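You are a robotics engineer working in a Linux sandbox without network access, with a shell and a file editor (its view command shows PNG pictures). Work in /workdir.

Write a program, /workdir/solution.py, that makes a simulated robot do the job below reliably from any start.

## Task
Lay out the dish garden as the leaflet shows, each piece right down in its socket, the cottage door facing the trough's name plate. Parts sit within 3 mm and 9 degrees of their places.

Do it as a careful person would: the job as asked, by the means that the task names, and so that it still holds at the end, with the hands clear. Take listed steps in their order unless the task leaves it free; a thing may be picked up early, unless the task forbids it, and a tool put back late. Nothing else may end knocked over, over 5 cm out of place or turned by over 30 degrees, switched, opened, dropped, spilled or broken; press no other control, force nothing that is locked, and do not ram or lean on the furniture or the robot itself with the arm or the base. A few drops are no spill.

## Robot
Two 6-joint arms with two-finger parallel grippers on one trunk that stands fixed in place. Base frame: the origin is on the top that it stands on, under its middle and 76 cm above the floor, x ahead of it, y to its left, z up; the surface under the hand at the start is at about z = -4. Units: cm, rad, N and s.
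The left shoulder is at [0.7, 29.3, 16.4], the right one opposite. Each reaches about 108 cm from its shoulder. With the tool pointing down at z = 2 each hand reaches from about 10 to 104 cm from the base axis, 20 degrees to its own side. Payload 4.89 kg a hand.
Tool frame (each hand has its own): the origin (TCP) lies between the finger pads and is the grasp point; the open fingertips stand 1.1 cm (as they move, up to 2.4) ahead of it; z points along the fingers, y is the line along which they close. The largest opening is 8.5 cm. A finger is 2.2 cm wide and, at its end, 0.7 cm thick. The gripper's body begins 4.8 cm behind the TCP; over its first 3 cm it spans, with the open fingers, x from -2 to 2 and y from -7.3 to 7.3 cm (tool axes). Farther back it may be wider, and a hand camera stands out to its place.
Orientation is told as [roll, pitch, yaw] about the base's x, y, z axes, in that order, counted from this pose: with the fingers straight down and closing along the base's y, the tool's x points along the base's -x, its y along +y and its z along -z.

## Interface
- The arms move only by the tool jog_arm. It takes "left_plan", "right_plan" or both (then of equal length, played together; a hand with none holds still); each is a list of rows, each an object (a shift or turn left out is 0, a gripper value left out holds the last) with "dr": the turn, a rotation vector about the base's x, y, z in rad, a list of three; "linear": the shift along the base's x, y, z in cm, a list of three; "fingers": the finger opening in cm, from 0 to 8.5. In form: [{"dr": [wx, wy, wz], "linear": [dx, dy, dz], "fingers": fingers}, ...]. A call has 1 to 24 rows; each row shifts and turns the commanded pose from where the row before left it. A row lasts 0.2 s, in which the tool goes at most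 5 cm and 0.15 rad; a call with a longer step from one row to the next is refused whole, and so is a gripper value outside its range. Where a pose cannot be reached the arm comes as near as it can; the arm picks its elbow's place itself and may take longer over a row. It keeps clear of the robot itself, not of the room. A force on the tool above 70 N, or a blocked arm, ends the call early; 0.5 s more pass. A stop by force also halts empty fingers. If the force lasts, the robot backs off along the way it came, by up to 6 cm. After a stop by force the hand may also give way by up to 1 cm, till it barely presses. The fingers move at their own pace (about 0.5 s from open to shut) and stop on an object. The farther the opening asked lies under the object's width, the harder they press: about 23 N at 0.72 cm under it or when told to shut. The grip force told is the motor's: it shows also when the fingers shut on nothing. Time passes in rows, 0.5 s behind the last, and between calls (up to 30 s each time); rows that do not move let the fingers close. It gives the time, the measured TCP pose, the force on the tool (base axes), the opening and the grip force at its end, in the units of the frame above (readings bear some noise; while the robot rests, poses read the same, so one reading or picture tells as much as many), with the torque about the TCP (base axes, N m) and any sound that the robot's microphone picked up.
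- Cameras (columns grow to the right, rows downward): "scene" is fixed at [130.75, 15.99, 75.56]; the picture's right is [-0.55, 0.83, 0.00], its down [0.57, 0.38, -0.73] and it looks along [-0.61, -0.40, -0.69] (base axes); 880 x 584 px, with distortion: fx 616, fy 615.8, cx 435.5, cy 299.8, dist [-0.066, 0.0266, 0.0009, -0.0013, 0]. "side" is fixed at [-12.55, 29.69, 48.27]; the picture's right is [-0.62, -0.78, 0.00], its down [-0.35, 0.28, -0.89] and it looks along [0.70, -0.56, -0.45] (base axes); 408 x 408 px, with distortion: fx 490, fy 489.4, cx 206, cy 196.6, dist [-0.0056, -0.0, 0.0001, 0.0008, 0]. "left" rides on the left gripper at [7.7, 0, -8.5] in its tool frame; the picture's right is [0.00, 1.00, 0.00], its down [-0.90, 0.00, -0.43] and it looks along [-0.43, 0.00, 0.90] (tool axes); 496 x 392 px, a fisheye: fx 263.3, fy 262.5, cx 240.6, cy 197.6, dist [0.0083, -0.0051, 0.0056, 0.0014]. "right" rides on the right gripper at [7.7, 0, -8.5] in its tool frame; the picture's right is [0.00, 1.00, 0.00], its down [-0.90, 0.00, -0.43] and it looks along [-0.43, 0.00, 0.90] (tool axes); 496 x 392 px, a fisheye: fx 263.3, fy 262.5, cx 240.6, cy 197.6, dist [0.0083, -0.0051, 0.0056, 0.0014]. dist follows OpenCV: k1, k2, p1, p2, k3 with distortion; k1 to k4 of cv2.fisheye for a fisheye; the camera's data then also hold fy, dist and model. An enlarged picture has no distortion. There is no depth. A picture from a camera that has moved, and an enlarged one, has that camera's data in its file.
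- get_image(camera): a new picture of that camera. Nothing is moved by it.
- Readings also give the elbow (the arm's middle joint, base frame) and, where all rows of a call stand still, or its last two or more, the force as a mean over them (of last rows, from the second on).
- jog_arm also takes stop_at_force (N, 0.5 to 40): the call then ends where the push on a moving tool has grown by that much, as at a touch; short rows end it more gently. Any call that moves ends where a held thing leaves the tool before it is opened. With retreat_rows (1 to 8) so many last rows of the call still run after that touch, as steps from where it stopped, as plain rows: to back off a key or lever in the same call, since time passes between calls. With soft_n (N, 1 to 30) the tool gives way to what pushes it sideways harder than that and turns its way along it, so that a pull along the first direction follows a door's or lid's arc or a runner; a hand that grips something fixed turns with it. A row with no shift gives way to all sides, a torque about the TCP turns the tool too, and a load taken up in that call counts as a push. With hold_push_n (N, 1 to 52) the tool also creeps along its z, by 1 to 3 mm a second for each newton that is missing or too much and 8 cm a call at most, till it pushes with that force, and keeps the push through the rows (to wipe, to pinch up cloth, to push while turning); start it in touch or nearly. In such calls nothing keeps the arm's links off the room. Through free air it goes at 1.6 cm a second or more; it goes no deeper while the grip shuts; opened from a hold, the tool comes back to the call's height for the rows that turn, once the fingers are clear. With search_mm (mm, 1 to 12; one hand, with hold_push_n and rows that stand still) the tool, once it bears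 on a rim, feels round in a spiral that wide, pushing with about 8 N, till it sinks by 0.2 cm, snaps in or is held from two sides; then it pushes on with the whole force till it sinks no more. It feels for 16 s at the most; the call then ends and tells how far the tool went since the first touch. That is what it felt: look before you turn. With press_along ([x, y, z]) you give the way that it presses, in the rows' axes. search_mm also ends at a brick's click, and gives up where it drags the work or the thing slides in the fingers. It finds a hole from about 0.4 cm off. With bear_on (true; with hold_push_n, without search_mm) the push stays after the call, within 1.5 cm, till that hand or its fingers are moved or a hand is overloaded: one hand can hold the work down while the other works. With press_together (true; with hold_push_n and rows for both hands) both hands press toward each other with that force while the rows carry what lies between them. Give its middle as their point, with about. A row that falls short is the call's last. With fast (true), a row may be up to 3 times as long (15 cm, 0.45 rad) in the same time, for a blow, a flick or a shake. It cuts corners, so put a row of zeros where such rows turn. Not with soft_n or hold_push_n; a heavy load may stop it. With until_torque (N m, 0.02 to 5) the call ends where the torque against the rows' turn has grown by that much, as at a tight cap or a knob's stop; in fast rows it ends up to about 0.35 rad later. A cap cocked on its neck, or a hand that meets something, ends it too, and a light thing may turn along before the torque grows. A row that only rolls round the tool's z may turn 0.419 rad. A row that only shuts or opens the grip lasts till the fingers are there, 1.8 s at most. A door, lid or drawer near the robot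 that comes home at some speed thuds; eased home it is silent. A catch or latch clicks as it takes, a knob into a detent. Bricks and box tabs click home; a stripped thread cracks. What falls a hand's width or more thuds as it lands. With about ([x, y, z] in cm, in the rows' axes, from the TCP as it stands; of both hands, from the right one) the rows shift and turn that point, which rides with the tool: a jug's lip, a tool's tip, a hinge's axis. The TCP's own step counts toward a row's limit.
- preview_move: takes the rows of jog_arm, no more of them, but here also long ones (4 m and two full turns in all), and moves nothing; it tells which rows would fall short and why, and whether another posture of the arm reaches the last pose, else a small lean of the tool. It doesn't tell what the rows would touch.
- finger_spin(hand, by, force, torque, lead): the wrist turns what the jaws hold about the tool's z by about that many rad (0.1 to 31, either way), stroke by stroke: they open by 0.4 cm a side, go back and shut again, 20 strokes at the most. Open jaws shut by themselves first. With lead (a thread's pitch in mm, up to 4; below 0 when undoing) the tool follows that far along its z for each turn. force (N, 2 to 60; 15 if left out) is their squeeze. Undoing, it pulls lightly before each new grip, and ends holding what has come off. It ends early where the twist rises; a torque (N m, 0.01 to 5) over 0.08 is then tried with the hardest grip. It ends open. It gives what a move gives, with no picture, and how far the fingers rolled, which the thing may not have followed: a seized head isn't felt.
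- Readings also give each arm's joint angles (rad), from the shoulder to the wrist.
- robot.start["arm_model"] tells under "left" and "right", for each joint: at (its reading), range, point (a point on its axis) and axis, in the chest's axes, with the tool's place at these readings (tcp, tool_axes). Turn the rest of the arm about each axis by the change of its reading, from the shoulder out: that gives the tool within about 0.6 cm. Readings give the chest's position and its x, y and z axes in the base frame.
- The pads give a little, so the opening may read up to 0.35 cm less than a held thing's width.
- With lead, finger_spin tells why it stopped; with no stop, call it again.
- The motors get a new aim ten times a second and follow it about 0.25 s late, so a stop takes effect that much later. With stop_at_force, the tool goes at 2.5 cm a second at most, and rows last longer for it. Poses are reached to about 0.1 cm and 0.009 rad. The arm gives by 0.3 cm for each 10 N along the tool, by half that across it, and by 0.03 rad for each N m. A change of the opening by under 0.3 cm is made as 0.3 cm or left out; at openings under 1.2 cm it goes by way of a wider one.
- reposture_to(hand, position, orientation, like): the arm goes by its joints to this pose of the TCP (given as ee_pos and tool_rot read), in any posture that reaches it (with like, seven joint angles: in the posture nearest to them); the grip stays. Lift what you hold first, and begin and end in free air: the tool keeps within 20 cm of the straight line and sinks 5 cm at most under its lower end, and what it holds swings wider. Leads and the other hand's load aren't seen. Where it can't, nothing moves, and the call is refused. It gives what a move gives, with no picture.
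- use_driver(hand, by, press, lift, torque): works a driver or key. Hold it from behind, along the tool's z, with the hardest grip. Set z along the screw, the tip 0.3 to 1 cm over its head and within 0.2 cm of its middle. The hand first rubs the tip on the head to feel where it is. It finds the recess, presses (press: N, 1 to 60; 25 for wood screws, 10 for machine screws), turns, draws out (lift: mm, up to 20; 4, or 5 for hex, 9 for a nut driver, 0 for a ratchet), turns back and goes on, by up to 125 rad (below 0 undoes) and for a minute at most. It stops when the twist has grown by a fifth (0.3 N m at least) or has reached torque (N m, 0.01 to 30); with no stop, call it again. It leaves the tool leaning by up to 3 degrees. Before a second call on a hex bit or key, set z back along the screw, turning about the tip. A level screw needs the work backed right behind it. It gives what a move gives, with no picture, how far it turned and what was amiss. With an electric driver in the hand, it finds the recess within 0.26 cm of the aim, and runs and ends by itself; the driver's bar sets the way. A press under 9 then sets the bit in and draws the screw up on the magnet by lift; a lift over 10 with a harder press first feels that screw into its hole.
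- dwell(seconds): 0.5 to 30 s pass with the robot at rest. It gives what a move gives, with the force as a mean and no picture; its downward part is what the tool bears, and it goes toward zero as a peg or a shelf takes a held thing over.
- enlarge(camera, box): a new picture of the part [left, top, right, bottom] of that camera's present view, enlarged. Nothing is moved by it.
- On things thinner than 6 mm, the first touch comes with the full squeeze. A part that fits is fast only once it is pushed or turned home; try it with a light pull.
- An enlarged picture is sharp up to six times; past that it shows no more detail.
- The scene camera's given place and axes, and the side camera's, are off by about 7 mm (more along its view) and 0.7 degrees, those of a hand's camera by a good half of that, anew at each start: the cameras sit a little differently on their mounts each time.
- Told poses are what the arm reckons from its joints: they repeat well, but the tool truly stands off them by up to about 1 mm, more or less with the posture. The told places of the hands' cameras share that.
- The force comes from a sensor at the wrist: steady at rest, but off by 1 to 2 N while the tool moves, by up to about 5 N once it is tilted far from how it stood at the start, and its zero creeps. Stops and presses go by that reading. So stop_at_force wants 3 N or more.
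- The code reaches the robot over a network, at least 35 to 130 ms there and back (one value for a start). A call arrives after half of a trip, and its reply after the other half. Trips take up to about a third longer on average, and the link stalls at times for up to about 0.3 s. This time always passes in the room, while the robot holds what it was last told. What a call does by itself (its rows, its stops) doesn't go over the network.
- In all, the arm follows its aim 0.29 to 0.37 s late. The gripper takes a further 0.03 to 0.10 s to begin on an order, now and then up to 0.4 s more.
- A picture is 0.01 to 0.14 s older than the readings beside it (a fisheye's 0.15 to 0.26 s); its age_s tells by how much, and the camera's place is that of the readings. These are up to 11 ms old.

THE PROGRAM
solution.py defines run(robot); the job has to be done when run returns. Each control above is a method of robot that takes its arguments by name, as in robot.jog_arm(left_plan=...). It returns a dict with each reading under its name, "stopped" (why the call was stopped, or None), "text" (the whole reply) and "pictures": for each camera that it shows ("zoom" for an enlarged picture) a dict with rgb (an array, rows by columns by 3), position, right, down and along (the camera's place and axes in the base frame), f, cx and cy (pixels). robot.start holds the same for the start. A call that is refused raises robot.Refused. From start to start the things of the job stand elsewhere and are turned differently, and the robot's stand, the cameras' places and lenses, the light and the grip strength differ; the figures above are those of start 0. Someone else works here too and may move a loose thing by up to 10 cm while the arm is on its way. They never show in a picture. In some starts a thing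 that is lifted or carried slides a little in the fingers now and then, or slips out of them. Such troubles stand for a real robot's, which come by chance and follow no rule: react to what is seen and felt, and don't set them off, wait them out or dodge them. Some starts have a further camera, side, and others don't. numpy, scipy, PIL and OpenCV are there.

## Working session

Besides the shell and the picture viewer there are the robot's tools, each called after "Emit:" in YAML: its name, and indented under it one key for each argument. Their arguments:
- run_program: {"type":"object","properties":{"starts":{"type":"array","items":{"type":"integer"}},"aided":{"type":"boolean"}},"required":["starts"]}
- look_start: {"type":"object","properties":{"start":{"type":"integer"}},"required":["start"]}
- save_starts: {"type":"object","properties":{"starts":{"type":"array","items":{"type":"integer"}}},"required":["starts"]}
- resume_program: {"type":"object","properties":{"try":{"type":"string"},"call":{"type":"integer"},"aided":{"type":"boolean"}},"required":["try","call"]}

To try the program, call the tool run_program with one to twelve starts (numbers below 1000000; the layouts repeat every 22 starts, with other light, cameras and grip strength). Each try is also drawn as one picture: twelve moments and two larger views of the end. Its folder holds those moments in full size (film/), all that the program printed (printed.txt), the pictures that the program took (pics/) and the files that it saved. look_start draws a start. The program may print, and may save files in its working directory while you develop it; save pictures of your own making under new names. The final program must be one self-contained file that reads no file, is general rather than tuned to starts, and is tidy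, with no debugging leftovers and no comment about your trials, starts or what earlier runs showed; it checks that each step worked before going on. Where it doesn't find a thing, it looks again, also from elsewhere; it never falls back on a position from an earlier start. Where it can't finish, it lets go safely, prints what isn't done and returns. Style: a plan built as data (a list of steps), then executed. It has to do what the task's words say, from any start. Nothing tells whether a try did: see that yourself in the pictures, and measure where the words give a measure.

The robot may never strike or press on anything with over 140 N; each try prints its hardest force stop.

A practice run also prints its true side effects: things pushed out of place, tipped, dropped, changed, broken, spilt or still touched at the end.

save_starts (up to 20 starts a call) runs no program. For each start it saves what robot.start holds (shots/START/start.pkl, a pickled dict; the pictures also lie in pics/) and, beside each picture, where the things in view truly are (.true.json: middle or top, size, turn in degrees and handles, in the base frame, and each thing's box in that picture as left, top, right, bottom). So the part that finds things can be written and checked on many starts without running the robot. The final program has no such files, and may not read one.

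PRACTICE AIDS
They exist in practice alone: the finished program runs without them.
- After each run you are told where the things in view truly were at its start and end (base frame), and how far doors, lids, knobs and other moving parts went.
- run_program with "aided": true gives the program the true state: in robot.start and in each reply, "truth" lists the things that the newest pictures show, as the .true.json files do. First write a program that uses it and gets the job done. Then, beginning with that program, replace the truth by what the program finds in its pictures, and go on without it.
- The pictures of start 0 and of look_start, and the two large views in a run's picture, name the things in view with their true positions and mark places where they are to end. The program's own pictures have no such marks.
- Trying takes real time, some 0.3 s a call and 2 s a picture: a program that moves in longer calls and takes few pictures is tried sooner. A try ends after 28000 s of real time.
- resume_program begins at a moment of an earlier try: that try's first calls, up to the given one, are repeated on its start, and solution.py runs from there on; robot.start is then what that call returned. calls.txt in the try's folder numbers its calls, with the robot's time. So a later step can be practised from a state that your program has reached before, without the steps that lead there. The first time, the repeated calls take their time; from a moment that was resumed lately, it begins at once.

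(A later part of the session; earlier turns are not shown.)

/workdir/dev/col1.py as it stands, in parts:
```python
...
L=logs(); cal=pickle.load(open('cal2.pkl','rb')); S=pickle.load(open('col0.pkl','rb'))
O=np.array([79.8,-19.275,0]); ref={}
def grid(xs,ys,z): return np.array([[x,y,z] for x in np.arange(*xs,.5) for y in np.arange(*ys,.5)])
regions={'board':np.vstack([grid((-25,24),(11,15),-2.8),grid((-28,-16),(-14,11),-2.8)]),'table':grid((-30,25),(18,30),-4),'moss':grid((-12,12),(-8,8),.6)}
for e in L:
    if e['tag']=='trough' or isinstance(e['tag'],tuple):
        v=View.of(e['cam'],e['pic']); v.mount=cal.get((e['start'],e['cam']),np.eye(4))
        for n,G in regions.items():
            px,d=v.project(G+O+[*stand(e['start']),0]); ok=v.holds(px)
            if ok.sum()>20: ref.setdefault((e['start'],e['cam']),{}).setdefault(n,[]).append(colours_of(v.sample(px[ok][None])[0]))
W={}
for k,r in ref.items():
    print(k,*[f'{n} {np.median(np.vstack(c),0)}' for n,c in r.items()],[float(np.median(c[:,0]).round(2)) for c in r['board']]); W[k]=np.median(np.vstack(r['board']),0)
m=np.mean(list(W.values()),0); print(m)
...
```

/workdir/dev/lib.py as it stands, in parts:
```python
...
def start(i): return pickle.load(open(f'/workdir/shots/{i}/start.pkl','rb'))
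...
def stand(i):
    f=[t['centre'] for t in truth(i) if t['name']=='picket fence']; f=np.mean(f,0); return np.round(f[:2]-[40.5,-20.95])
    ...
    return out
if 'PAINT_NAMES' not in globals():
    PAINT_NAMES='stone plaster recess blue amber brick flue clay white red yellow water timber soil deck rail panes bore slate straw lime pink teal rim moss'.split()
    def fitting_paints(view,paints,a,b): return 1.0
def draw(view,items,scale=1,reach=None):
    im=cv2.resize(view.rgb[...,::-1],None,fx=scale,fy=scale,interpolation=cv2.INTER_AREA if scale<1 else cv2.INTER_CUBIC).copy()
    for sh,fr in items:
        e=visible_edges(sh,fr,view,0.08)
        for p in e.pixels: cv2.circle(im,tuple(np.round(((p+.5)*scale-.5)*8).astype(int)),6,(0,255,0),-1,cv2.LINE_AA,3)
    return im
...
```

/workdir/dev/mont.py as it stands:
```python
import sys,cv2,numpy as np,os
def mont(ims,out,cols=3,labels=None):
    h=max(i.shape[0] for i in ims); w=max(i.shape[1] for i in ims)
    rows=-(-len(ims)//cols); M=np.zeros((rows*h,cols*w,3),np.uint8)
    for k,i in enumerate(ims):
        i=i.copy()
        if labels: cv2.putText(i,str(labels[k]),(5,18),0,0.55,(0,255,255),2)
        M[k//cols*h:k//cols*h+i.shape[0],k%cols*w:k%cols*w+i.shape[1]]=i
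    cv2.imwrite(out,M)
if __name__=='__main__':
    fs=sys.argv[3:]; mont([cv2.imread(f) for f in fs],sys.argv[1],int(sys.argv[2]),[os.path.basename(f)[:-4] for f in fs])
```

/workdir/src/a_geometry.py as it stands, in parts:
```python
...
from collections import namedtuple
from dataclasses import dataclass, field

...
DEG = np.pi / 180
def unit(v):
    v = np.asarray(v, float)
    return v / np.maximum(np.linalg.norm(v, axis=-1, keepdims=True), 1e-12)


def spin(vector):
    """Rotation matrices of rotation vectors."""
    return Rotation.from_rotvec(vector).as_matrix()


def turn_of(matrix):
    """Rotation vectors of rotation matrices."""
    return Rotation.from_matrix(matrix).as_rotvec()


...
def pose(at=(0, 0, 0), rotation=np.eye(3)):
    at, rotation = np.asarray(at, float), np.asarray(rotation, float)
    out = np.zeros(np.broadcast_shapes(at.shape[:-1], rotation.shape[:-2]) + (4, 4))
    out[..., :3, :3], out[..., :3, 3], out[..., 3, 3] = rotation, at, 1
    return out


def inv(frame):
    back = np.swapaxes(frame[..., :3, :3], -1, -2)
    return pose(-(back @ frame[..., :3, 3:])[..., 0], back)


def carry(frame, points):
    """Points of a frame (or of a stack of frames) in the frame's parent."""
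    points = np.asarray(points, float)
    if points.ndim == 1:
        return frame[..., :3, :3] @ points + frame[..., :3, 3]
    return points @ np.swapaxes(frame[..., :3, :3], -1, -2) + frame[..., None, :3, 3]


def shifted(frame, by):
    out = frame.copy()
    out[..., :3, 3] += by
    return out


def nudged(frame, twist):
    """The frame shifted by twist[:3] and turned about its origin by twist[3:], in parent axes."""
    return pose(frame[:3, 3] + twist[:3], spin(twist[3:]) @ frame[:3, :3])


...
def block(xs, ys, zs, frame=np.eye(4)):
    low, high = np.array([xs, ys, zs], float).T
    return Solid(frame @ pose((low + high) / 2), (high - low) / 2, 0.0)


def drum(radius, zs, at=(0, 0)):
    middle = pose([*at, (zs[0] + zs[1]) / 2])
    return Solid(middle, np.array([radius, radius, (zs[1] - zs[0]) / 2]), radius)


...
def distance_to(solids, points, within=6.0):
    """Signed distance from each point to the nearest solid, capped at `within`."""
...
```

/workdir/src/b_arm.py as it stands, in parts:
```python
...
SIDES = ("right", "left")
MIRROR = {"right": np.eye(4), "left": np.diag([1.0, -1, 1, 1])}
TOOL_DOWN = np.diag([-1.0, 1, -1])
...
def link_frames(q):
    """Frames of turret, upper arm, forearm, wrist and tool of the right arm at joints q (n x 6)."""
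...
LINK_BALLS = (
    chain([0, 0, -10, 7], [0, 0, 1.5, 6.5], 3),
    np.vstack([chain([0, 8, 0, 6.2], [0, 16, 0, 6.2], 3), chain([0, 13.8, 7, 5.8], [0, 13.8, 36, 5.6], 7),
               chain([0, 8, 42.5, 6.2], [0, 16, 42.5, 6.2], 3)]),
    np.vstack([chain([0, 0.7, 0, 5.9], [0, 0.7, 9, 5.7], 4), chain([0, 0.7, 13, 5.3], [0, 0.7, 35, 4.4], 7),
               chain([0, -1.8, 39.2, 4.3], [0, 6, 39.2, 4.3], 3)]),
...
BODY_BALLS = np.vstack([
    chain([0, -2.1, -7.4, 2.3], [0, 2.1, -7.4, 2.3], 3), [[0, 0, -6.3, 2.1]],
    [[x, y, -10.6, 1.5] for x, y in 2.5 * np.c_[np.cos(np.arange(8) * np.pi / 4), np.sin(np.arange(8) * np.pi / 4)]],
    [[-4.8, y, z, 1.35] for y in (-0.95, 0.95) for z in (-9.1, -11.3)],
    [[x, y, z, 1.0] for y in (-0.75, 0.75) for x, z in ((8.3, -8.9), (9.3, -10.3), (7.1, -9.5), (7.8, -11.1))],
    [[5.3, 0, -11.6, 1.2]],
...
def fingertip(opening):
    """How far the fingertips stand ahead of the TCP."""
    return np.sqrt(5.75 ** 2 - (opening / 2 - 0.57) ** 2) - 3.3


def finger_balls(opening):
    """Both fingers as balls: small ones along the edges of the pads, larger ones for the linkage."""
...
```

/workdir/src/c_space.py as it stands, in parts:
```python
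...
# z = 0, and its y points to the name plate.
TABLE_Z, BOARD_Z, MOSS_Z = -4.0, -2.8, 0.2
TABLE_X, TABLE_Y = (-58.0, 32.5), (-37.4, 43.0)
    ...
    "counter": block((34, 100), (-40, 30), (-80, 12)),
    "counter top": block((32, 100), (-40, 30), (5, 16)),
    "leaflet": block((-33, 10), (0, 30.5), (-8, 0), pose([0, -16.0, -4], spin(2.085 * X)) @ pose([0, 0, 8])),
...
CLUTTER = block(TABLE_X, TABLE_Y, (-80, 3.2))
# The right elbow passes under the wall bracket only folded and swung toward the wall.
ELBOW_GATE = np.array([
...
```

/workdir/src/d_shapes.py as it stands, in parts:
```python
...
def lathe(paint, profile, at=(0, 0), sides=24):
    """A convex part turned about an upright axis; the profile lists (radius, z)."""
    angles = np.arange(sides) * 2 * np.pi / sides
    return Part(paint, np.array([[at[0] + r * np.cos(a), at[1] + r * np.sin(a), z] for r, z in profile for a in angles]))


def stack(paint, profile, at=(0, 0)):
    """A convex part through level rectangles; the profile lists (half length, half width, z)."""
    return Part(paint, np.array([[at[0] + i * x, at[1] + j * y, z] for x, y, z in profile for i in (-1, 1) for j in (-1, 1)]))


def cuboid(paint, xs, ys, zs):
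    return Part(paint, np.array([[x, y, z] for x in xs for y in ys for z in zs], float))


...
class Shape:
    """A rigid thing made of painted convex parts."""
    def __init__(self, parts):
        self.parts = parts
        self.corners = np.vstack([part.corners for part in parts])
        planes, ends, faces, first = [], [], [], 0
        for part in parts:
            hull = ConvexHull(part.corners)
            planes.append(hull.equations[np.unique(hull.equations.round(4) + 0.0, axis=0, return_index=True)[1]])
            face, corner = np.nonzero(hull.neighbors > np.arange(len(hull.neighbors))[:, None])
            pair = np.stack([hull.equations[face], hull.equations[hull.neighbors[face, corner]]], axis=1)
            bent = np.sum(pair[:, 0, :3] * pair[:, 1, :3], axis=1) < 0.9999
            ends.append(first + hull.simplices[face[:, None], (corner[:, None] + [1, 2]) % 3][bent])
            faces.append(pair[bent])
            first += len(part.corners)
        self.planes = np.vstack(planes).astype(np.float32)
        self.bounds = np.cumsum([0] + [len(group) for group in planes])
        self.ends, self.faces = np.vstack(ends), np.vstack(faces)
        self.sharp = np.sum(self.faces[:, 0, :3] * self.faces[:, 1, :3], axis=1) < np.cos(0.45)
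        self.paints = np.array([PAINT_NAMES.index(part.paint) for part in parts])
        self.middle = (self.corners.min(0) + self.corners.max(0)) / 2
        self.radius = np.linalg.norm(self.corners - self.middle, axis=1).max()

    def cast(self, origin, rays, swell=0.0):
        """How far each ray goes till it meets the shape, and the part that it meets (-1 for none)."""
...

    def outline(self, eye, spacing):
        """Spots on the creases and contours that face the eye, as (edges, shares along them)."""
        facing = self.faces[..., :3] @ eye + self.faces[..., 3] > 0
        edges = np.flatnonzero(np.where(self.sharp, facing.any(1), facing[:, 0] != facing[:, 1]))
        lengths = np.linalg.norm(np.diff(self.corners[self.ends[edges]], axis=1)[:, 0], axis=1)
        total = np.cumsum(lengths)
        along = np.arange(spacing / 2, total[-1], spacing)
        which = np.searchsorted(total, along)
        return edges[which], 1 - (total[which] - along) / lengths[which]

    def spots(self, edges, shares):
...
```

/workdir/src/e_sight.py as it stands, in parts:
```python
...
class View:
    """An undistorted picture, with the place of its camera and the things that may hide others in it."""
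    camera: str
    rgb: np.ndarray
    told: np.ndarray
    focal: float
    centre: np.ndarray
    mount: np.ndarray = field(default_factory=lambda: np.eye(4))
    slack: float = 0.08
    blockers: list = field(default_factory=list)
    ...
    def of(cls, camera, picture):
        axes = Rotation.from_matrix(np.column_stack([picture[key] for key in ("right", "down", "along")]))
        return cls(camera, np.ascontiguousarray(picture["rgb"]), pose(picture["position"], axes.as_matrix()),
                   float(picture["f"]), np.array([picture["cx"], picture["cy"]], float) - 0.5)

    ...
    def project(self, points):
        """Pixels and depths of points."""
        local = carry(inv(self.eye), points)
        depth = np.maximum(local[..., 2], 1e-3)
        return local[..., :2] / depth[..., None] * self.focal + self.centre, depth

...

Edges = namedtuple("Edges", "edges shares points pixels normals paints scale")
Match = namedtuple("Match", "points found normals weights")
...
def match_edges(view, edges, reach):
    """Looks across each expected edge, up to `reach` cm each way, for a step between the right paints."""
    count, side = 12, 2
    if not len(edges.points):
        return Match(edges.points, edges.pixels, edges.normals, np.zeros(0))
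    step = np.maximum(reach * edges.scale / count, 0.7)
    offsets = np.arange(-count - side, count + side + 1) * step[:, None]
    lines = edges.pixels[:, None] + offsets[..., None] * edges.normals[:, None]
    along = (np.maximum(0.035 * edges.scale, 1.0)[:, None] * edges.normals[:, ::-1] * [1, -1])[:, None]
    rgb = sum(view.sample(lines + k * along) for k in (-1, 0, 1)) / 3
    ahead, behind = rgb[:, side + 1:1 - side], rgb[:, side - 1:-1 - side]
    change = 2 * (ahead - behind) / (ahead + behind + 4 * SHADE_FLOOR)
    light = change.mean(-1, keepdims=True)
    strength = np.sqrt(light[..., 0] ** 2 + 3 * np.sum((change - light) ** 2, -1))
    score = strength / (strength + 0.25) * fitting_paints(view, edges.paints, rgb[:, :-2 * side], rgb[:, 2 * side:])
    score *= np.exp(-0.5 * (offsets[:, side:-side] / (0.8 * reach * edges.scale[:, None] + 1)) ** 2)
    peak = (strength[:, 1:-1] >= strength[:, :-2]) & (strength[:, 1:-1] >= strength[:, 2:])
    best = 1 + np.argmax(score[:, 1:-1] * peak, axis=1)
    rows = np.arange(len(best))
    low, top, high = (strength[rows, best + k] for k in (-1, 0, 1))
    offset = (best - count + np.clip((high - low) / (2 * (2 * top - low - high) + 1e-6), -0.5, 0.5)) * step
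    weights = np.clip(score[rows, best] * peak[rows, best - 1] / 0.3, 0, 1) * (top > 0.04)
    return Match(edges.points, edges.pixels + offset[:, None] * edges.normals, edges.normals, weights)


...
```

```bash
cd /workdir/src; git init -q /workdir 2>/dev/null; mv f_kit.py g_kit.py; mv e_sight.py f_sight.py; mv d_shapes.py e_shapes.py
cat > d_paints.py <<'E'
# ---------------------------------------------------------------- colours

SHADE_FLOOR = 4.0
BOARD_COLOUR = np.array([5.09, 0.20, -0.36])
NEUTRAL = np.array([0.02, -0.08])
# Log brightness, redness and blueness of each paint once the board has its own colour, then how
# far its strength and its hue stray. What "leaves" look like is left open.
PAINTS = {
    "wood": (4.7, 0.25, -0.41, 0.075, 0.04), "leaves": (4.0, 0.0, -0.5, 1.0, 1.0),
    "moss": (4.3, -0.19, -0.96, 0.25, 0.10), "ring": (5.3, 0.10, -0.28, 0.08, 0.05),
    "glaze": (4.5, -0.10, 0.05, 0.20, 0.15),
    "plaster": (5.1, 0.10, -0.19, 0.05, 0.03), "recess": (4.8, 0.11, -0.22, 0.05, 0.03),
    "white": (5.1, 0.10, -0.18, 0.06, 0.035), "stone": (4.4, 0.08, -0.16, 0.06, 0.035),
    "slate": (4.2, 0.03, -0.16, 0.05, 0.03), "bore": (3.5, 0.08, -0.16, 0.10, 0.07),
    "blue": (4.25, -0.15, 0.30, 0.22, 0.12), "amber": (4.6, 0.26, -0.82, 0.22, 0.06),
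    "panes": (4.2, 0.28, -0.85, 0.50, 0.07), "brick": (4.45, 0.79, -0.36, 0.12, 0.05),
    "flue": (3.6, 0.74, -0.28, 0.16, 0.07), "clay": (4.6, 0.65, -0.55, 0.14, 0.05),
    "red": (4.15, 1.45, -0.35, 0.36, 0.16), "yellow": (4.5, 0.29, -2.0, 0.60, 0.10),
    "timber": (4.0, 0.46, -0.46, 0.09, 0.05), "water": (3.3, -0.15, 0.13, 0.20, 0.12),
    "deck": (4.65, 0.39, -0.50, 0.08, 0.04), "rail": (4.25, 0.90, -0.48, 0.24, 0.06),
    "soil": (3.5, 0.50, -0.52, 0.18, 0.09), "straw": (4.45, 0.47, -1.15, 0.20, 0.06),
    "lime": (3.9, -0.45, -1.22, 0.22, 0.09), "pink": (4.25, 0.82, 0.14, 0.16, 0.10),
    "teal": (4.15, -0.75, -0.12, 0.27, 0.07),
}
PAINT_NAMES = list(PAINTS)
PAINT_TABLE = np.array(list(PAINTS.values()), np.float32)
WOOD, LEAVES, NOTHING = 0, 1, -1
BRIGHTNESS_SPREAD = 0.5


def colours_of(rgb):
    """Log brightness, and how much more red and more blue there is than green."""
    red, green, blue = np.moveaxis(np.log(rgb + SHADE_FLOOR), -1, 0)
    return np.stack([(red + green + blue) / 3, red - green, blue - green], axis=-1)


def paint_density(colours, paints):
    """The density of these paints at these colours, and their highest density."""
    light, red, blue, strength, hue = np.moveaxis(PAINT_TABLE[paints], -1, 0)
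    way = unit(np.stack([red, blue], axis=-1) - NEUTRAL).astype(np.float32)
    off_red, off_blue = colours[..., 1] - red, colours[..., 2] - blue
    square = (((colours[..., 0] - light) / BRIGHTNESS_SPREAD) ** 2
              + ((off_red * way[..., 0] + off_blue * way[..., 1]) / strength) ** 2
              + ((off_blue * way[..., 0] - off_red * way[..., 1]) / hue) ** 2)
    return np.exp(-square / 2) / (strength * hue), 1 / (strength * hue)


def likeness(colours, paints):
    """From 0 to 1, how sure it is that these colours are these paints rather than wood or anything else."""
    density, peak = paint_density(colours, paints)
    rival = np.where(np.asarray(paints) == WOOD, 0, paint_density(colours, WOOD)[0])
    return density / (density + rival + 0.01 * peak)
E
cat > f_sight.py <<'E'
# ---------------------------------------------------------------- pictures and fitting shapes to them

@dataclass
class Camera:
    """How a camera really sits on its mount, its colour cast, and how far (cm) its pictures may still be off."""
    name: str
    slack: float
    mount: np.ndarray = field(default_factory=lambda: np.eye(4))
    cast: np.ndarray = field(default_factory=lambda: np.zeros(3, np.float32))


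@dataclass
class View:
    """An undistorted picture, with the place of its camera and the things that may hide others in it."""
    camera: Camera
    rgb: np.ndarray
    told: np.ndarray
    focal: float
    centre: np.ndarray
    blockers: list = field(default_factory=list)

    @classmethod
    def of(cls, camera, picture, blockers=()):
        axes = Rotation.from_matrix(np.column_stack([picture[key] for key in ("right", "down", "along")]))
        return cls(camera, np.ascontiguousarray(picture["rgb"]), pose(picture["position"], axes.as_matrix()),
                   float(picture["f"]), np.array([picture["cx"], picture["cy"]], float) - 0.5, list(blockers))

    @property
    def eye(self):
        return self.told @ self.camera.mount

    def behind(self, blockers):
        return replace(self, blockers=self.blockers + list(blockers))

    def project(self, points):
        """Pixels and depths of points."""
        local = carry(inv(self.eye), points)
        depth = np.maximum(local[..., 2], 1e-3)
        return local[..., :2] / depth[..., None] * self.focal + self.centre, depth

    def rays(self, pixels):
        flat = (np.asarray(pixels, float) - self.centre) / self.focal
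        return unit(np.concatenate([flat, np.ones(flat.shape[:-1] + (1,))], axis=-1)) @ self.eye[:3, :3].T

    def holds(self, pixels, border=2):
        return np.all((pixels > border) & (pixels < np.array(self.rgb.shape[1::-1]) - 1 - border), axis=-1)

    def sample(self, pixels, blur=0.0):
        """The picture at a grid of pixels, smoothed over about `blur` pixels."""
        size = 2 * int(blur / 2) + 1
        rgb = cv2.blur(self.rgb, (size, size)) if size > 1 else self.rgb
        pixels = pixels.astype(np.float32)
        return cv2.remap(rgb, pixels[..., 0], pixels[..., 1], cv2.INTER_LINEAR,
                         borderMode=cv2.BORDER_REPLICATE).astype(np.float32)

    def colours(self, rgb):
        return colours_of(rgb) - self.camera.cast

    def shows(self, points):
        """Which points are in the picture and not behind a blocker."""
        flat, eye = points.reshape(-1, 3), self.eye[:3, 3]
        shown = self.holds(self.project(flat)[0])
        rays, ranges = unit(flat - eye), np.linalg.norm(flat - eye, axis=1)
        for shape, frame in self.blockers:
            middle = carry(frame, shape.middle) - eye
            near = np.flatnonzero(shown & (middle @ middle - (rays @ middle) ** 2 < (shape.radius + 0.3) ** 2))
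            if len(near):
                depth, _ = shape.cast(carry(inv(frame), eye), rays[near] @ frame[:3, :3], swell=0.06)
                shown[near] = depth > ranges[near] - 0.2
        return shown.reshape(points.shape[:-1])


Edges = namedtuple("Edges", "points pixels normals paints scale")
# An edge found in a picture is a plane through the camera, in which a point of the shape should lie.
Match = namedtuple("Match", "points normals heights weights")


def visible_edges(shape, frame, view, spacing):
    """Spots where the view should show an edge of the shape, with the paints on both sides."""
    eye = carry(inv(frame), view.eye[:3, 3])
    points, tangents = shape.outline(eye, spacing)
    ranges, rays = np.linalg.norm(points - eye, axis=1), unit(points - eye)
    across = np.cross(rays, tangents)
    keep = (np.linalg.norm(across, axis=1) > 0.25) & view.shows(carry(frame, points))
    keep[keep] = shape.cast(eye, rays[keep], swell=-0.02)[0] > ranges[keep] - 0.05
    points, tangents, across = points[keep], tangents[keep], unit(across[keep])
    sides = []
    for sign in (-1, 1):
        rays = unit(points + sign * 0.04 * across - eye)
        reach, parts = shape.cast(eye, rays)
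        reach = np.minimum(reach, 1e3)
        sides.append((shape.paints[parts], reach, shape.normals(eye + reach[:, None] * rays, parts)))
    (paint_a, reach_a, normal_a), (paint_b, reach_b, normal_b) = sides
    crease = (np.abs(reach_a - reach_b) > 0.5) | (np.sum(normal_a * normal_b, axis=1) < 0.85)
    real = ((paint_a != paint_b) | (paint_a != NOTHING) & crease) & (paint_a != LEAVES) & (paint_b != LEAVES)
    pixels, depths = view.project(carry(frame, points))
    normals = unit((view.project(carry(frame, points + 0.01 * tangents))[0] - pixels)[:, ::-1] * [1, -1])
    normals *= np.sign(np.sum(normals * (view.project(carry(frame, points + 0.01 * across))[0] - pixels), axis=1))[:, None]
    found = Edges(points, pixels, normals, np.column_stack([paint_a, paint_b]), view.focal / depths)
    return Edges(*(values[real] for values in found))


def fitting_paints(paints, before, after):
    """How well the colours on both sides of possible edges suit the paints expected there."""
    fit = 1.0
    for own, other, colours in ((paints[:, :1], paints[:, 1:], before), (paints[:, 1:], paints[:, :1], after)):
        like = likeness(colours, np.where(own == NOTHING, other, own))
        fit = fit * np.where(own == NOTHING, 1 - 0.6 * like, 0.2 + 0.8 * like)
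    return fit


def match_edges(view, edges, reach):
    """Looks across each expected edge, up to `reach` cm each way, for a step between the right paints."""
    count, side = 12, 3
    if not len(edges.points):
        return Match(edges.points, edges.points, np.zeros(0), np.zeros(0))
    step = np.maximum(reach * edges.scale / count, 0.8)
    offsets = np.arange(-count - side, count + side + 1) * step[:, None]
    lines = edges.pixels[:, None] + offsets[..., None] * edges.normals[:, None]
    along = np.maximum(0.035 * edges.scale, 1.0)[:, None] * edges.normals[:, ::-1] * [1, -1]
    rgb = sum(view.sample(lines + k * along[:, None]) for k in (-1, 0, 1)) / 3
    ahead, behind = rgb[:, side + 1:1 - side], rgb[:, side - 1:-1 - side]
    change = 2 * (ahead - behind) / (ahead + behind + 4 * SHADE_FLOOR)
    light = change.mean(-1, keepdims=True)
    strength = np.sqrt(light[..., 0] ** 2 + 3 * np.sum((change - light) ** 2, -1))
    colours = view.colours(rgb)
    score = strength / (strength + 0.15) * fitting_paints(edges.paints, colours[:, :-2 * side], colours[:, 2 * side:])
    score *= np.exp(-0.5 * (offsets[:, side:-side] / (0.8 * reach * edges.scale[:, None] + 1)) ** 2)
    peak = (strength[:, 1:-1] >= strength[:, :-2]) & (strength[:, 1:-1] >= strength[:, 2:])
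    best = 1 + np.argmax(score[:, 1:-1] * peak, axis=1)
    rows = np.arange(len(best))
    low, top, high = (strength[rows, best + k] for k in (-1, 0, 1))
    offset = (best - count + np.clip((high - low) / (2 * (2 * top - low - high) + 1e-6), -0.5, 0.5)) * step
    weights = np.clip(score[rows, best] * peak[rows, best - 1] / 0.3, 0, 1) * (top > 0.04)
    found = edges.pixels + offset[:, None] * edges.normals
    normals = unit(np.cross(view.rays(found - along), view.rays(found + along)))
    return Match(edges.points, normals, normals @ view.eye[:3, 3], weights)


def misses(match, frame, shift=0.0):
    """How far each spot lies from the edge matched to it."""
    return np.sum(match.normals * (carry(frame, match.points) + shift), axis=1) - match.heights


Fit = namedtuple("Fit", "frame shifts")
EDGE_SPACING, EDGE_NOISE = 0.2, 0.07


def refine(shape, fit, views, prior, reaches=(0.6, 0.35, 0.2, 0.12), slacks=None):
    """Moves a shape till its edges lie on those in the views, each of which may be off by its slack.

    `prior` gives, for a pose, a vector of how unlikely it is, in standard deviations.
    """
    frame, shifts = fit.frame, np.array(fit.shifts, float)
    slacks = np.repeat(slacks or [view.camera.slack for view in views], 3)
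    size = 6 + 3 * len(views)
    for reach in reaches:
        matches = [match_edges(view, visible_edges(shape, shifted(frame, shift), view, EDGE_SPACING), reach)
                   for view, shift in zip(views, shifts)]
        for _ in range(3):
            doubt = prior(frame)
            slopes = np.zeros((len(doubt), size))
            slopes[:, :6] = np.array([prior(nudged(frame, twist)) - doubt for twist in 1e-4 * np.eye(6)]).T / 1e-4
            normal = slopes.T @ slopes + np.diag(np.r_[np.full(6, 0.1), slacks ** -2.0])
            pull = slopes.T @ doubt + np.r_[np.zeros(6), shifts.ravel() / slacks ** 2]
            for index, match in enumerate(matches):
                miss = misses(match, frame, shifts[index])
                slopes = np.zeros((len(miss), size))
                slopes[:, :3] = slopes[:, 6 + 3 * index:9 + 3 * index] = match.normals
                slopes[:, 3:6] = np.cross(match.points @ frame[:3, :3].T, match.normals)
                weighted = slopes.T * match.weights / (1 + (3 * miss / reach) ** 2) / (EDGE_NOISE + reach / 4) ** 2
                normal, pull = normal + weighted @ slopes, pull + weighted @ miss
            step = -np.linalg.solve(normal, pull)
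            frame, shifts = nudged(frame, step[:6]), shifts + step[6:].reshape(-1, 3)
    return Fit(frame, shifts)


def near(frame, shift_spread, turn_spread, axes=np.eye(3), about=np.zeros(3)):
    """A prior: the pose is close to this one, with spreads along and round these axes at a point of its own."""
    def prior(other):
        shift = (carry(other, about) - carry(frame, about)) @ axes
        return np.r_[shift / shift_spread, turn_of(other[:3, :3] @ frame[:3, :3].T) @ axes / turn_spread]
    return prior


class Patch:
    """A small square of a view, taken across the line of sight to a spot."""

    def __init__(self, view, spot, half, cell):
        self.view, self.spot, self.cell, self.count = view, spot, cell, int(half / cell)
        self.eye = view.eye[:3, 3]
        self.sight = unit(spot - self.eye)
        right = unit(np.cross(view.eye[:3, 1], self.sight))
        self.axes = np.array([right, np.cross(self.sight, right)])
        points = self.grid(self.count)
        pixels, depths = view.project(points)
        self.colours = view.colours(view.sample(pixels, cell * view.focal / depths.mean()))
        self.shown = view.shows(points).astype(np.float32)
        self.maps = {}

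    def grid(self, count):
        steps = np.arange(-count, count + 1) * self.cell
        return self.spot + np.stack(np.meshgrid(steps, steps), axis=-1) @ self.axes

    def cells(self, points):
        """Column and row offsets from the middle cell at which points are seen."""
        rays = points - self.eye
        return rays @ self.axes.T * (np.linalg.norm(self.spot - self.eye) / (rays @ self.sight))[..., None] / self.cell

    def like(self, paint):
        if paint not in self.maps:
            self.maps[paint] = (likeness(self.colours, paint) * self.shown).astype(np.float32)
        return self.maps[paint]

    def scores(self, shape, rotation):
        """For each place of the shape's middle: how well the paints agree, and how much of it is in sight."""
        count = min(int((shape.radius + 0.5) / self.cell), self.count)
        rays = unit(self.grid(count) - self.eye)
        parts = shape.cast(shape.middle + (self.eye - self.spot) @ rotation, rays.reshape(-1, 3) @ rotation)[1]
        paints = shape.paints[parts].reshape(rays.shape[:2])
        width = 2 * int(0.45 / self.cell) + 1
        kernel, shown, agreed = np.ones((width, width), np.uint8), 1e-6, 0.0
        around = (cv2.dilate(np.uint8(paints == LEAVES), kernel, iterations=2) == 0) & (paints == NOTHING)
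        inside = np.float32(paints > LEAVES)
        for paint in np.unique(paints[paints > LEAVES]):
            own = np.uint8(paints == paint)
            template = np.float32(own) - (cv2.dilate(own, kernel) & around)
            agreed = agreed + cv2.matchTemplate(self.like(paint), template, cv2.TM_CCORR)
        shown = shown + cv2.matchTemplate(self.shown, inside, cv2.TM_CCORR)
        return agreed / np.maximum(shown, 0.3 * inside.sum() + 1e-6), shown / max(inside.sum(), 1)


def agreement(shape, frame, view):
    """From 0 to 1, how well a view bears out the paints and edges of a shape; and how much that view counts."""
    middle = carry(frame, shape.middle)
    paints, share = (float(value[0, 0]) for value in Patch(view, middle, shape.radius + 0.5, 0.12).scores(shape, frame[:3, :3]))
    match = match_edges(view, visible_edges(shape, frame, view, EDGE_SPACING), 0.15)
    sharpness = view.focal / view.project(middle)[1]
    close = match.weights * np.exp(-0.5 * (misses(match, frame) / (0.06 + 0.8 / sharpness)) ** 2)
    return (max(paints, 0) + close.sum() / max(len(close), 1)) / 2, share * min(np.sqrt(sharpness / 40), 1)


def quality(shape, fit, views):
    """The agreement of all views together; it sinks where they hardly show the shape."""
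    agreed, counts = np.array([agreement(shape, shifted(fit.frame, shift), view)
                               for view, shift in zip(views, fit.shifts)]).T
    strain = max(np.linalg.norm(shift) / view.camera.slack for view, shift in zip(views, fit.shifts))
    return agreed @ counts / max(counts.sum(), 0.3) - 0.02 * max(strain - 3, 0)
E
python - <<'E'
import re
p='/workdir/src/e_shapes.py'; s=open(p).read()
s=s.replace("self.paints = np.array([PAINT_NAMES.index(part.paint) for part in parts])","self.paints = np.array([PAINT_NAMES.index(part.paint) for part in parts] + [NOTHING])")
a=s.index("    def outline(")
s=s[:a]+'''    def outline(self, eye, spacing):
        """Points on the creases and contours that face the eye, and the directions of their edges."""
        facing = self.faces[..., :3] @ eye + self.faces[..., 3] > 0
        ends = self.corners[self.ends[np.where(self.sharp, facing.any(1), facing[:, 0] != facing[:, 1])]]
        spans = ends[:, 1] - ends[:, 0]
        total = np.cumsum(np.linalg.norm(spans, axis=1))
        along = np.arange(spacing / 2, total[-1], spacing)
        which = np.searchsorted(total, along)
        return ends[which, 1] - (total[which] - along)[:, None] * unit(spans[which]), unit(spans[which])
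'''
open(p,'w').write(s)
p='/workdir/src/a_geometry.py'; s=open(p).read()
s=s.replace("from dataclasses import dataclass, field","from dataclasses import dataclass, field, replace\nfrom functools import lru_cache")
open(p,'w').write(s)
E
cd /workdir; cat > .gitignore <<'E'
runs
shots
v
start0
pics
*.pkl
__pycache__
E
which git
```

```text
which: no git in (/usr/local/sbin:/usr/local/bin:/usr/sbin:/usr/bin:/sbin:/bin)
```

```bash
cd /workdir/src; python - <<'E'
p='f_sight.py'; s=open(p).read()
a=s.index("    def shows("); b=s.index("Edges = namedtuple")
s=s[:a]+'''    def open_range(self, points):
        """How far the view reaches toward each point before a blocker ends it; 0 outside the picture."""
        flat, eye = points.reshape(-1, 3), self.eye[:3, 3]
        ranges, rays = np.where(self.holds(self.project(flat)[0]), np.inf, 0), unit(flat - eye)
        for shape, frame in self.blockers:
            middle = carry(frame, shape.middle) - eye
            close = np.flatnonzero((ranges > 0) & (middle @ middle - (rays @ middle) ** 2 < (shape.radius + 0.3) ** 2))
            for batch in np.array_split(close, -(-len(close) // 4000)) if len(close) else ():
                depth, _ = shape.cast(carry(inv(frame), eye), rays[batch] @ frame[:3, :3], swell=0.06)
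                ranges[batch] = np.minimum(ranges[batch], depth)
        return ranges.reshape(points.shape[:-1])

    def shows(self, points):
        return self.open_range(points) > np.linalg.norm(points - self.eye[:3, 3], axis=-1) - 0.2

    def sharpness(self, point):
        """Pixels to a cm at a point."""
        return self.focal / self.project(point)[1]


'''+s[b:]
a=s.index("class Patch:"); b=s.index("def quality(")
s=s[:a]+'''class Patch:
    """A small square of a view, taken across the line of sight to a spot."""

    def __init__(self, view, spot, half, cell):
        self.spot, self.cell, self.eye = spot, cell, view.eye[:3, 3]
        self.sight, self.range = unit(spot - self.eye), np.linalg.norm(spot - self.eye)
        right = unit(np.cross(view.eye[:3, 1], self.sight))
        self.axes = np.array([right, np.cross(self.sight, right)])
        points = self.grid(half)
        self.colours = view.colours(view.sample(view.project(points)[0], cell * view.sharpness(spot)))
        self.open_range = view.open_range(points)
        self.shown = np.float32(self.open_range > self.range - 2.0)
        self.maps = {}

    def grid(self, half):
        steps = np.arange(-int(half / self.cell), int(half / self.cell) + 1) * self.cell
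        return self.spot + np.stack(np.meshgrid(steps, steps), axis=-1) @ self.axes

    def cells(self, points):
        """Column and row offsets from the middle cell at which points are seen."""
        rays = points - self.eye
        return rays @ self.axes.T * (self.range / (rays @ self.sight))[..., None] / self.cell

    def like(self, paint):
        if paint not in self.maps:
            self.maps[paint] = np.float32(likeness(self.colours, paint))
        return self.maps[paint]

    def sketch(self, shape, rotation):
        """The shape with its middle at the spot: its depths, and for each paint its cells and those just outside."""
        rays = unit(self.grid(shape.radius + 0.5) - self.eye)
        depths, parts = shape.cast(shape.middle + (self.eye - self.spot) @ rotation, rays.reshape(-1, 3) @ rotation)
        paints = shape.paints[parts].reshape(rays.shape[:2])
        kernel = np.ones((2 * int(0.45 / self.cell) + 1,) * 2, np.uint8)
        outside = (cv2.dilate(np.uint8(paints == LEAVES), kernel, iterations=2) == 0) & (paints == NOTHING)
        areas = {paint: paints == paint for paint in np.unique(paints[paints > LEAVES])}
        return depths.reshape(paints.shape), [(paint, own, (cv2.dilate(np.uint8(own), kernel) > 0) & outside)
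                                              for paint, own in areas.items()]

    def scores(self, shape, rotation):
        """For each place of the shape's middle: how well its paints agree, and what share of it is in sight."""
        depths, areas = self.sketch(shape, rotation)
        inside = sum((own for _, own, _ in areas), np.zeros(depths.shape, np.float32))
        shown = cv2.matchTemplate(self.shown, inside, cv2.TM_CCORR)
        agreed = sum(cv2.matchTemplate(self.like(paint) * self.shown, np.float32(own) - around, cv2.TM_CCORR)
                     for paint, own, around in areas)
        return agreed / np.maximum(shown, 0.3 * inside.sum() + 1), shown / (inside.sum() + 1)


def agreement(shape, frame, view):
    """From 0 to 1, how well a view bears out the paints and edges of a shape; and how much that view counts."""
    middle = carry(frame, shape.middle)
    patch = Patch(view, middle, shape.radius + 0.5, 0.12)
    depths, areas = patch.sketch(shape, frame[:3, :3])
    shown, behind = patch.open_range > depths - 0.2, patch.open_range > patch.range + 1.0
    seen = sum(np.sum(own & shown) for _, own, _ in areas)
    if seen < 20:
        return 0.0, 0.0
    paints = sum(patch.like(paint)[own & shown].sum() - 0.5 * patch.like(paint)[around & behind].sum()
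                 for paint, own, around in areas) / seen
    match = match_edges(view, visible_edges(shape, frame, view, EDGE_SPACING), 0.15)
    close = match.weights * np.exp(-0.5 * (misses(match, frame) / (0.06 + 0.8 / view.sharpness(middle))) ** 2)
    share = seen / np.isfinite(depths).sum()
    return (max(paints, 0) + close.sum() / max(len(close), 1)) / 2, share * min(np.sqrt(view.sharpness(middle) / 40), 1)


'''+s[b:]
open(p,'w').write(s)

p='c_space.py'; s=open(p).read()
a=s.index("TABLE_Z, BOARD_Z"); b=s.index("# The right elbow passes")
s=s[:a]+'''TABLE_Z, BOARD_Z, MOSS_Z = -4.0, -2.8, 0.6
TABLE_X, TABLE_Y = (-58.4, 32.1), (-37.0, 43.4)
BOARD_X, BOARD_Y = (-52.2, 26.5), (-15.9, 15.9)
TROUGH_X, TROUGH_Y, TROUGH_TOP = (-13.9, 13.9), (-9.4, 9.4), 1.0
FURNITURE = {
    "wall": block((-230, 170), (-70, -37.0), (-80, 200)),
    "low shelf": block((-49.4, 42), (-70, -15.33), (55.3, 150)),
    "high shelf": block((-230, -48.8), (-70, -15.53), (66.8, 150)),
    "bracket": block((-1.3, 1.3), (-4, 19.3), (0, 12), pose([-85.1, -34.73, 51.8], spin(0.641 * X))),
    "bracket strap": block((-86.4, -83.8), (-70, -17.33), (64.5, 70)),
    "robot's table": block((-140, -60.7), (-35, 120), (-80, 0)),
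    "counter": block((33.6, 100), (-40, 30.4), (-80, 12)),
    "counter top": block((31.6, 100), (-40, 30.4), (5, 16)),
    "leaflet": block((-33.4, 9.6), (0, 30.5), (0, 8), pose([0, -15.6, -4], spin(2.085 * X))),
    "leaflet stand": block((-33.4, 9.6), (-37, -23.6), (-4, 9)),
}
CLUTTER = block(TABLE_X, TABLE_Y, (-80, 3.6))
'''+s[b:]
open(p,'w').write(s)
E
cat > h_bench.py <<'E'
# ---------------------------------------------------------------- the trough, its board, and what hides them

ROUND_SOCKETS = [(-10.8, -5.6, 1.2), (-6.0, -5.5, 1.2), (2.0, -5.5, 1.2), (-10.6, 0.0, 0.5), (-5.2, 1.2, 0.3),
                 (-0.4, 1.2, 0.3), (11.0, 1.4, 0.35), (-10.1, 5.8, 0.5), (-5.6, 6.2, 0.35),
                 (1.8, 6.6, 0.3), (5.8, 6.6, 0.3), (8.0, 6.6, 0.3), (12.0, 6.6, 0.3)]
SQUARE_SOCKETS = [(8.7, -4.5, 2.31, 1.81), (4.7, 1.7, 1.31, 1.31)]
RING_Z, RING_WIDTH = 0.665, 0.383
# The blocks on the board that the kit came in: middle, half sizes and top.
HOLDERS = [(-47.25, -12.5, 1.15, 1.15, -1.8), (-39.25, -12.5, 2.0, 2.0, -2.0), (-47.25, 1.9, 3.25, 0.86, -1.8),
           (-39.25, 1.9, 2.86, 0.86, -1.8), (-39.25, -5.2, 2.86, 0.86, -1.8), (-39.25, 9.0, 1.85, 1.85, -2.0),
           (-31.25, 9.0, 0.97, 0.97, -1.8), (-31.25, 1.9, 1.15, 1.15, -1.8), (-31.25, -5.2, 0.97, 0.97, -1.8),
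           (20.8, 9.0, 1.15, 1.15, -1.8), (20.8, -5.2, 1.85, 1.85, -2.0), (20.8, -12.5, 1.85, 1.85, -2.0)]
BENCH = [block(TABLE_X, TABLE_Y, (-80, TABLE_Z)), block(BOARD_X, BOARD_Y, (-9, BOARD_Z)),
         block(TROUGH_X, TROUGH_Y, (-9, MOSS_Z)),
         *[block((x - 0.35, x + 0.35), TROUGH_Y, (-9, TROUGH_TOP)) for x in (-13.55, 13.55)],
         *[block(TROUGH_X, (y - 0.35, y + 0.35), (-9, TROUGH_TOP)) for y in (-9.05, 9.05)],
         *[block((x - a, x + a), (y - b, y + b), (-9, top)) for x, y, a, b, top in HOLDERS]]


def ring_parts():
    parts = [cuboid("moss", (-13.2, 13.2), (-8.7, 8.7), (0, RING_Z - 0.005))]
    for paint, grown, zs in (("ring", RING_WIDTH, (RING_Z - 0.02, RING_Z)), ("moss", 0, (0.5, RING_Z + 0.003))):
        parts += [lathe(paint, [(r + grown, z) for z in zs], (x, y), 16 if r < 1 else 24) for x, y, r in ROUND_SOCKETS]
        parts += [stack(paint, [(a + grown, b + grown, z) for z in zs], (x, y)) for x, y, a, b in SQUARE_SOCKETS]
    return parts


def shape_of(solids):
    signs = np.array([[i, j, k] for i in (-1, 1) for j in (-1, 1) for k in (-1, 1)])
    return Shape([Part("wood", carry(solid.frame, signs * solid.half)) for solid in solids])


def hull_of(balls):
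    ways = unit([[i, j, k] for i in (-1, 0, 1) for j in (-1, 0, 1) for k in (-1, 0, 1) if (i + j + k) % 2])
    return Part("wood", (balls[:, None, :3] + 1.15 * balls[:, None, 3:] * ways).reshape(-1, 3))


RINGS = Shape(ring_parts())
BOARD = Shape([cuboid("wood", BOARD_X, BOARD_Y, (TABLE_Z, BOARD_Z))])
SCREENS = [shape_of(BENCH[1:]), shape_of([FURNITURE[name] for name in ("leaflet", "counter", "counter top")])]
LINK_SHAPES = [Shape([hull_of(balls[k:k + 4]) for k in range(0, len(balls) - 1, 3)]) for balls in LINK_BALLS]


@lru_cache(maxsize=None)
def finger_shape(opening):
    face, tip = opening / 2, fingertip(opening)
    finger = [cuboid("wood", (-1.15, 1.15), (face, face + 0.8), (tip - 3.8, tip)),
              stack("wood", [(0.8, 0.35, tip - 0.4), (0.9, 0.75, tip - 1.6), (0.9, 0.75, tip - 4)], (0, face + 0.8)),
              hull_of(finger_balls(opening)[38:54])]
    return Shape(finger + [Part("wood", part.corners * [1, -1, 1]) for part in finger])


def arm_blockers(side, q, tool, opening, own_camera):
    """The shapes of an arm; for the camera that rides on it, only its fingers matter."""
    fingers = [(finger_shape(round(opening, 1)), tool)]
    if own_camera:
        return fingers
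    links = [(shape, MIRROR[side] @ frame[0]) for shape, frame in zip(LINK_SHAPES, link_frames(q))]
    return fingers + links + [(HAND_SHAPE, tool)]


HAND_SHAPE = Shape([hull_of(BODY_BALLS)])


def within(points, xs, ys, border=0.0):
    return ((np.abs(points[..., 0] - np.mean(xs)) < np.ptp(xs) / 2 + border)
            & (np.abs(points[..., 1] - np.mean(ys)) < np.ptp(ys) / 2 + border))


def ground_under(trough, points):
    """The height of the table, the board or the moss under points."""
    local = carry(inv(trough), points)
    return np.select([within(local, TROUGH_X, TROUGH_Y), within(local, BOARD_X, BOARD_Y)], [MOSS_Z, BOARD_Z], TABLE_Z)


def level_grid(xs, ys, z, cell):
    x, y = np.meshgrid(np.arange(xs[0], xs[1] + 1e-6, cell), np.arange(ys[0], ys[1] + 1e-6, cell))
    return np.stack([x, y, np.full(x.shape, z)], axis=-1)


def moss_pattern(points):
    """Where, among level points of the trough's frame, moss is to be seen."""
    sockets = [drum(r, (-9, 9), (x, y)) for x, y, r in ROUND_SOCKETS]
    sockets += [block((x - a, x + a), (y - b, y + b), (-9, 9)) for x, y, a, b in SQUARE_SOCKETS]
    rings = np.abs(distance_to(sockets, points, 1.0) - RING_WIDTH / 2) < 0.3
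    stream = np.abs(points[..., 0] + 2.8) < 0.8
    return np.float32(within(points, (-13.2, 13.2), (-8.7, 8.7)) & ~rings & ~stream)


def spot_trough(view, middle, span, yaws, cell):
    """The trough's pose that suits a view best within `span` of `middle`, and how well it does."""
    half = 18.0
    points = level_grid(*((at - span - half, at + span + half) for at in middle[:2]), RING_Z, cell)
    pixels = view.project(points)[0]
    moss = likeness(view.colours(view.sample(pixels, cell * view.sharpness(middle))), PAINT_NAMES.index("moss"))
    moss = np.float32(moss * view.holds(pixels))
    square = level_grid((-half, half), (-half, half), 0, cell)
    best = (-1.0, None)
    for yaw in yaws:
        scores = cv2.matchTemplate(moss, moss_pattern(square @ spin(yaw * Z)), cv2.TM_CCOEFF_NORMED)
        _, score, _, (column, row) = cv2.minMaxLoc(scores)
        if score > best[0]:
            best = (score, pose([*(points[row, column, :2] + half), 0], spin(yaw * Z)))
    return best


def yaw_of(frame):
    return np.arctan2(frame[1, 0], frame[0, 0])


def find_trough(view):
    """The trough's pose in a wide view of the table, or None."""
    _, rough = spot_trough(view, np.array([60.0, 0, 0]), 55, np.arange(0, 180, 5) * DEG, 0.5)
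    yaws = yaw_of(rough) + (np.arange(-4, 5) + [[0], [180]]).ravel() * DEG
    score, frame = spot_trough(view, rough[:3, 3], 3, yaws, 0.2)
    return frame if score > 0.6 else None


def calibrate(trough, views):
    """Sets the mounts and colour casts of the views' cameras by the rings on the moss; gives the trough's pose."""
    cameras = list({view.camera.name: view.camera for view in views}.values())
    owners = [[camera.name for camera in cameras].index(view.camera.name) for view in views]
    spreads = np.r_[3.0, 3.0, 0.02, np.concatenate([MOUNT_SPREADS[camera.name == "scene"] for camera in cameras]),
                    np.full(3 * len(views), 0.04)]
    seen = []
    for view in views:
        rough = spot_trough(view, trough[:3, 3], 3.5, yaw_of(trough) + np.arange(-1, 2) * DEG, 0.15)[1]
        fit = refine(RINGS, Fit(rough, [np.zeros(3)]), [view], near(rough, 0.7, 0.02), (0.4, 0.2))
        seen.append((match_edges(view, visible_edges(RINGS, fit.frame, view, 0.3), 0.1), view.eye))

    def unpack(values):
        mounts = values[3:3 + 6 * len(cameras)].reshape(-1, 6)
        return (nudged(trough, np.r_[values[:2], 0, 0, 0, values[2]]), pose(mounts[:, :3], spin(mounts[:, 3:])),
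                values[3 + mounts.size:].reshape(-1, 3))

    def residuals(scaled):
        frame, mounts, shifts = unpack(scaled * spreads)
        return np.concatenate([scaled] + [
            misses(match, eye @ inv(view.told @ mounts[owner]) @ shifted(frame, shift)) * match.weights / EDGE_NOISE
            for view, owner, shift, (match, eye) in zip(views, owners, shifts, seen)])

    trough, mounts, _ = unpack(least_squares(residuals, np.zeros(len(spreads)), max_nfev=8).x * spreads)
    board = carry(trough, np.vstack([level_grid((-25, 24), (11, 15), BOARD_Z, 0.5).reshape(-1, 3),
                                     level_grid((-22, -16), (-14, 11), BOARD_Z, 0.5).reshape(-1, 3)]))
    for camera, mount in zip(cameras, mounts):
        camera.mount = mount
        samples = np.vstack([view.sample(view.project(board)[0][None])[0][view.shows(board)]
                             for view in views if view.camera is camera])
        if len(samples) > 50:
            camera.cast = np.float32(np.median(colours_of(samples), axis=0) - BOARD_COLOUR)
    return trough


MOUNT_SPREADS = {False: [0.3, 0.3, 0.6, 0.006, 0.006, 0.006], True: [0.6, 0.6, 1.0, 0.012, 0.012, 0.012]}
E
cd ../dev; python - <<'E'
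s=open('lib.py').read()
a=s.index("if 'PAINT_NAMES' not in"); b=s.index("def draw(")
s=s[:a]+s[b:]
s+='''
O=np.array([79.8,-19.275,0])
def undist(cam,p,zoom=1):
    K=np.array([[p['f'],0,p['cx']-.5],[0,p.get('fy',p['f']),p['cy']-.5],[0,0,1]]); K2=K.copy(); K2[1,1]=K[0,0]
    im=cv2.undistort(np.ascontiguousarray(p['rgb']),K,np.array(p['dist'],float),None,K2); q=dict(p); q['rgb']=im; return View.of(cam,q)
def blockers_of(state,cam):
    out=[]
    for h in SIDES:
        T=pose(state[h+'_ee_pos'],Rotation.from_euler('xyz',state[h+'_tool_rot']).as_matrix()@TOOL_DOWN)
        out+=arm_blockers(h,np.delete(state[h+'_joint angles'],2),T,state[h+'_opening'],h==cam)
    return out
'''
open('lib.py','w').write(s)
E
cat > t12.py <<'E'
from lib import *
for i in range(40):
    s=start(i); t=time.time(); v=undist(Camera('scene',.2),s['pictures']['scene'])
    sc0,r=spot_trough(v,np.array([60.,0,0]),55,np.arange(0,180,5)*DEG,.5)
    a=[spot_trough(v,r[:3,3],3,yaw_of(r)+(np.arange(-4,5)+k)*DEG,.2) for k in(0,180)]; a.sort(key=lambda x:-x[0]); f=a[0][1]
    print(i,round(sc0,2),round(a[0][0],2),round(a[1][0],2),f[:2,3]-O[:2]-stand(i),round(yaw_of(f)/DEG,1),round(time.time()-t,1))
E
python t12.py
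```

```text
0 0.88 0.89 0.76 [0.   0.58] 0.0 0.3
1 0.83 0.86 0.73 [0.   0.58] 0.0 0.2
2 0.85 0.84 0.72 [-0.8  -0.92] 0.0 0.3
3 0.85 0.86 0.73 [0.5  0.98] 0.0 0.3
4 0.86 0.86 0.71 [-0.5   0.28] 0.0 0.3
5 1.0 0.0 0.0 [29.9  59.77] -150.0 0.3
6 1.0 -0.0 -0.0 [-76.3   54.17] 23.0 0.2
7 0.91 0.91 0.77 [ 1.7  -0.22] 0.0 0.2
8 0.9 0.9 0.76 [-0.5   0.08] 0.0 0.3
9 0.88 0.91 0.76 [ 0.   -1.52] 0.0 0.3
10 0.88 0.89 0.75 [-1.3   0.28] 0.0 0.3
11 0.89 0.89 0.76 [-1.    1.28] 0.0 0.3
12 0.85 0.85 0.73 [ 1.   -1.22] 0.0 0.2
13 0.84 0.85 0.72 [-0.5   0.28] 0.0 0.2
14 0.85 0.85 0.73 [0.5  2.78] 0.0 0.2
15 0.89 0.91 0.76 [-1.3  -0.52] 0.0 0.3
16 0.88 0.9 0.75 [2.2  0.48] -1.0 0.3
17 0.85 0.87 0.73 [-0.3  -1.92] 0.0 0.3
18 0.86 0.88 0.75 [ 0.5  -0.52] 0.0 0.3
19 0.89 0.9 0.75 [-1.3   1.58] -1.0 0.3
20 0.86 0.89 0.76 [-0.1   0.48] 0.0 0.3
21 1.0 0.0 0.0 [32.   61.57] 168.0 0.3
22 0.9 0.0 0.0 [31.5  54.37] -132.0 0.3
23 0.87 0.89 0.75 [-1.7   0.58] 0.0 0.3
24 0.85 0.89 0.74 [ 0.9  -0.42] 0.0 0.3
25 0.9 0.9 0.76 [0.5  0.08] 0.0 0.2
26 0.88 0.89 0.76 [1.   1.58] 0.0 0.2
27 0.85 0.84 0.73 [1.7  1.78] 0.0 0.2
28 0.89 0.9 0.75 [ 2.   -0.42] 0.0 0.3
29 0.9 0.89 0.76 [0.7  0.28] -1.0 0.3
30 0.88 0.91 0.76 [-1.3  -0.92] 0.0 0.3
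31 0.87 0.9 0.76 [-1.3   0.08] 0.0 0.3
32 1.0 0.0 0.0 [-70.3   68.47] 36.0 0.3
33 0.85 0.88 0.77 [ 2.4  -1.42] 1.0 0.3
34 0.9 0.9 0.76 [-0.5   1.08] 0.0 0.2
35 0.85 0.86 0.74 [0.   0.58] 0.0 0.3
36 0.86 0.87 0.72 [-0.3   1.58] 0.0 0.3
37 0.86 0.88 0.75 [-1.   -0.22] 0.0 0.3
38 0.88 0.89 0.77 [-1.8   2.48] -1.0 0.3
39 0.88 0.91 0.76 [0.7  0.58] 0.0 0.3
```

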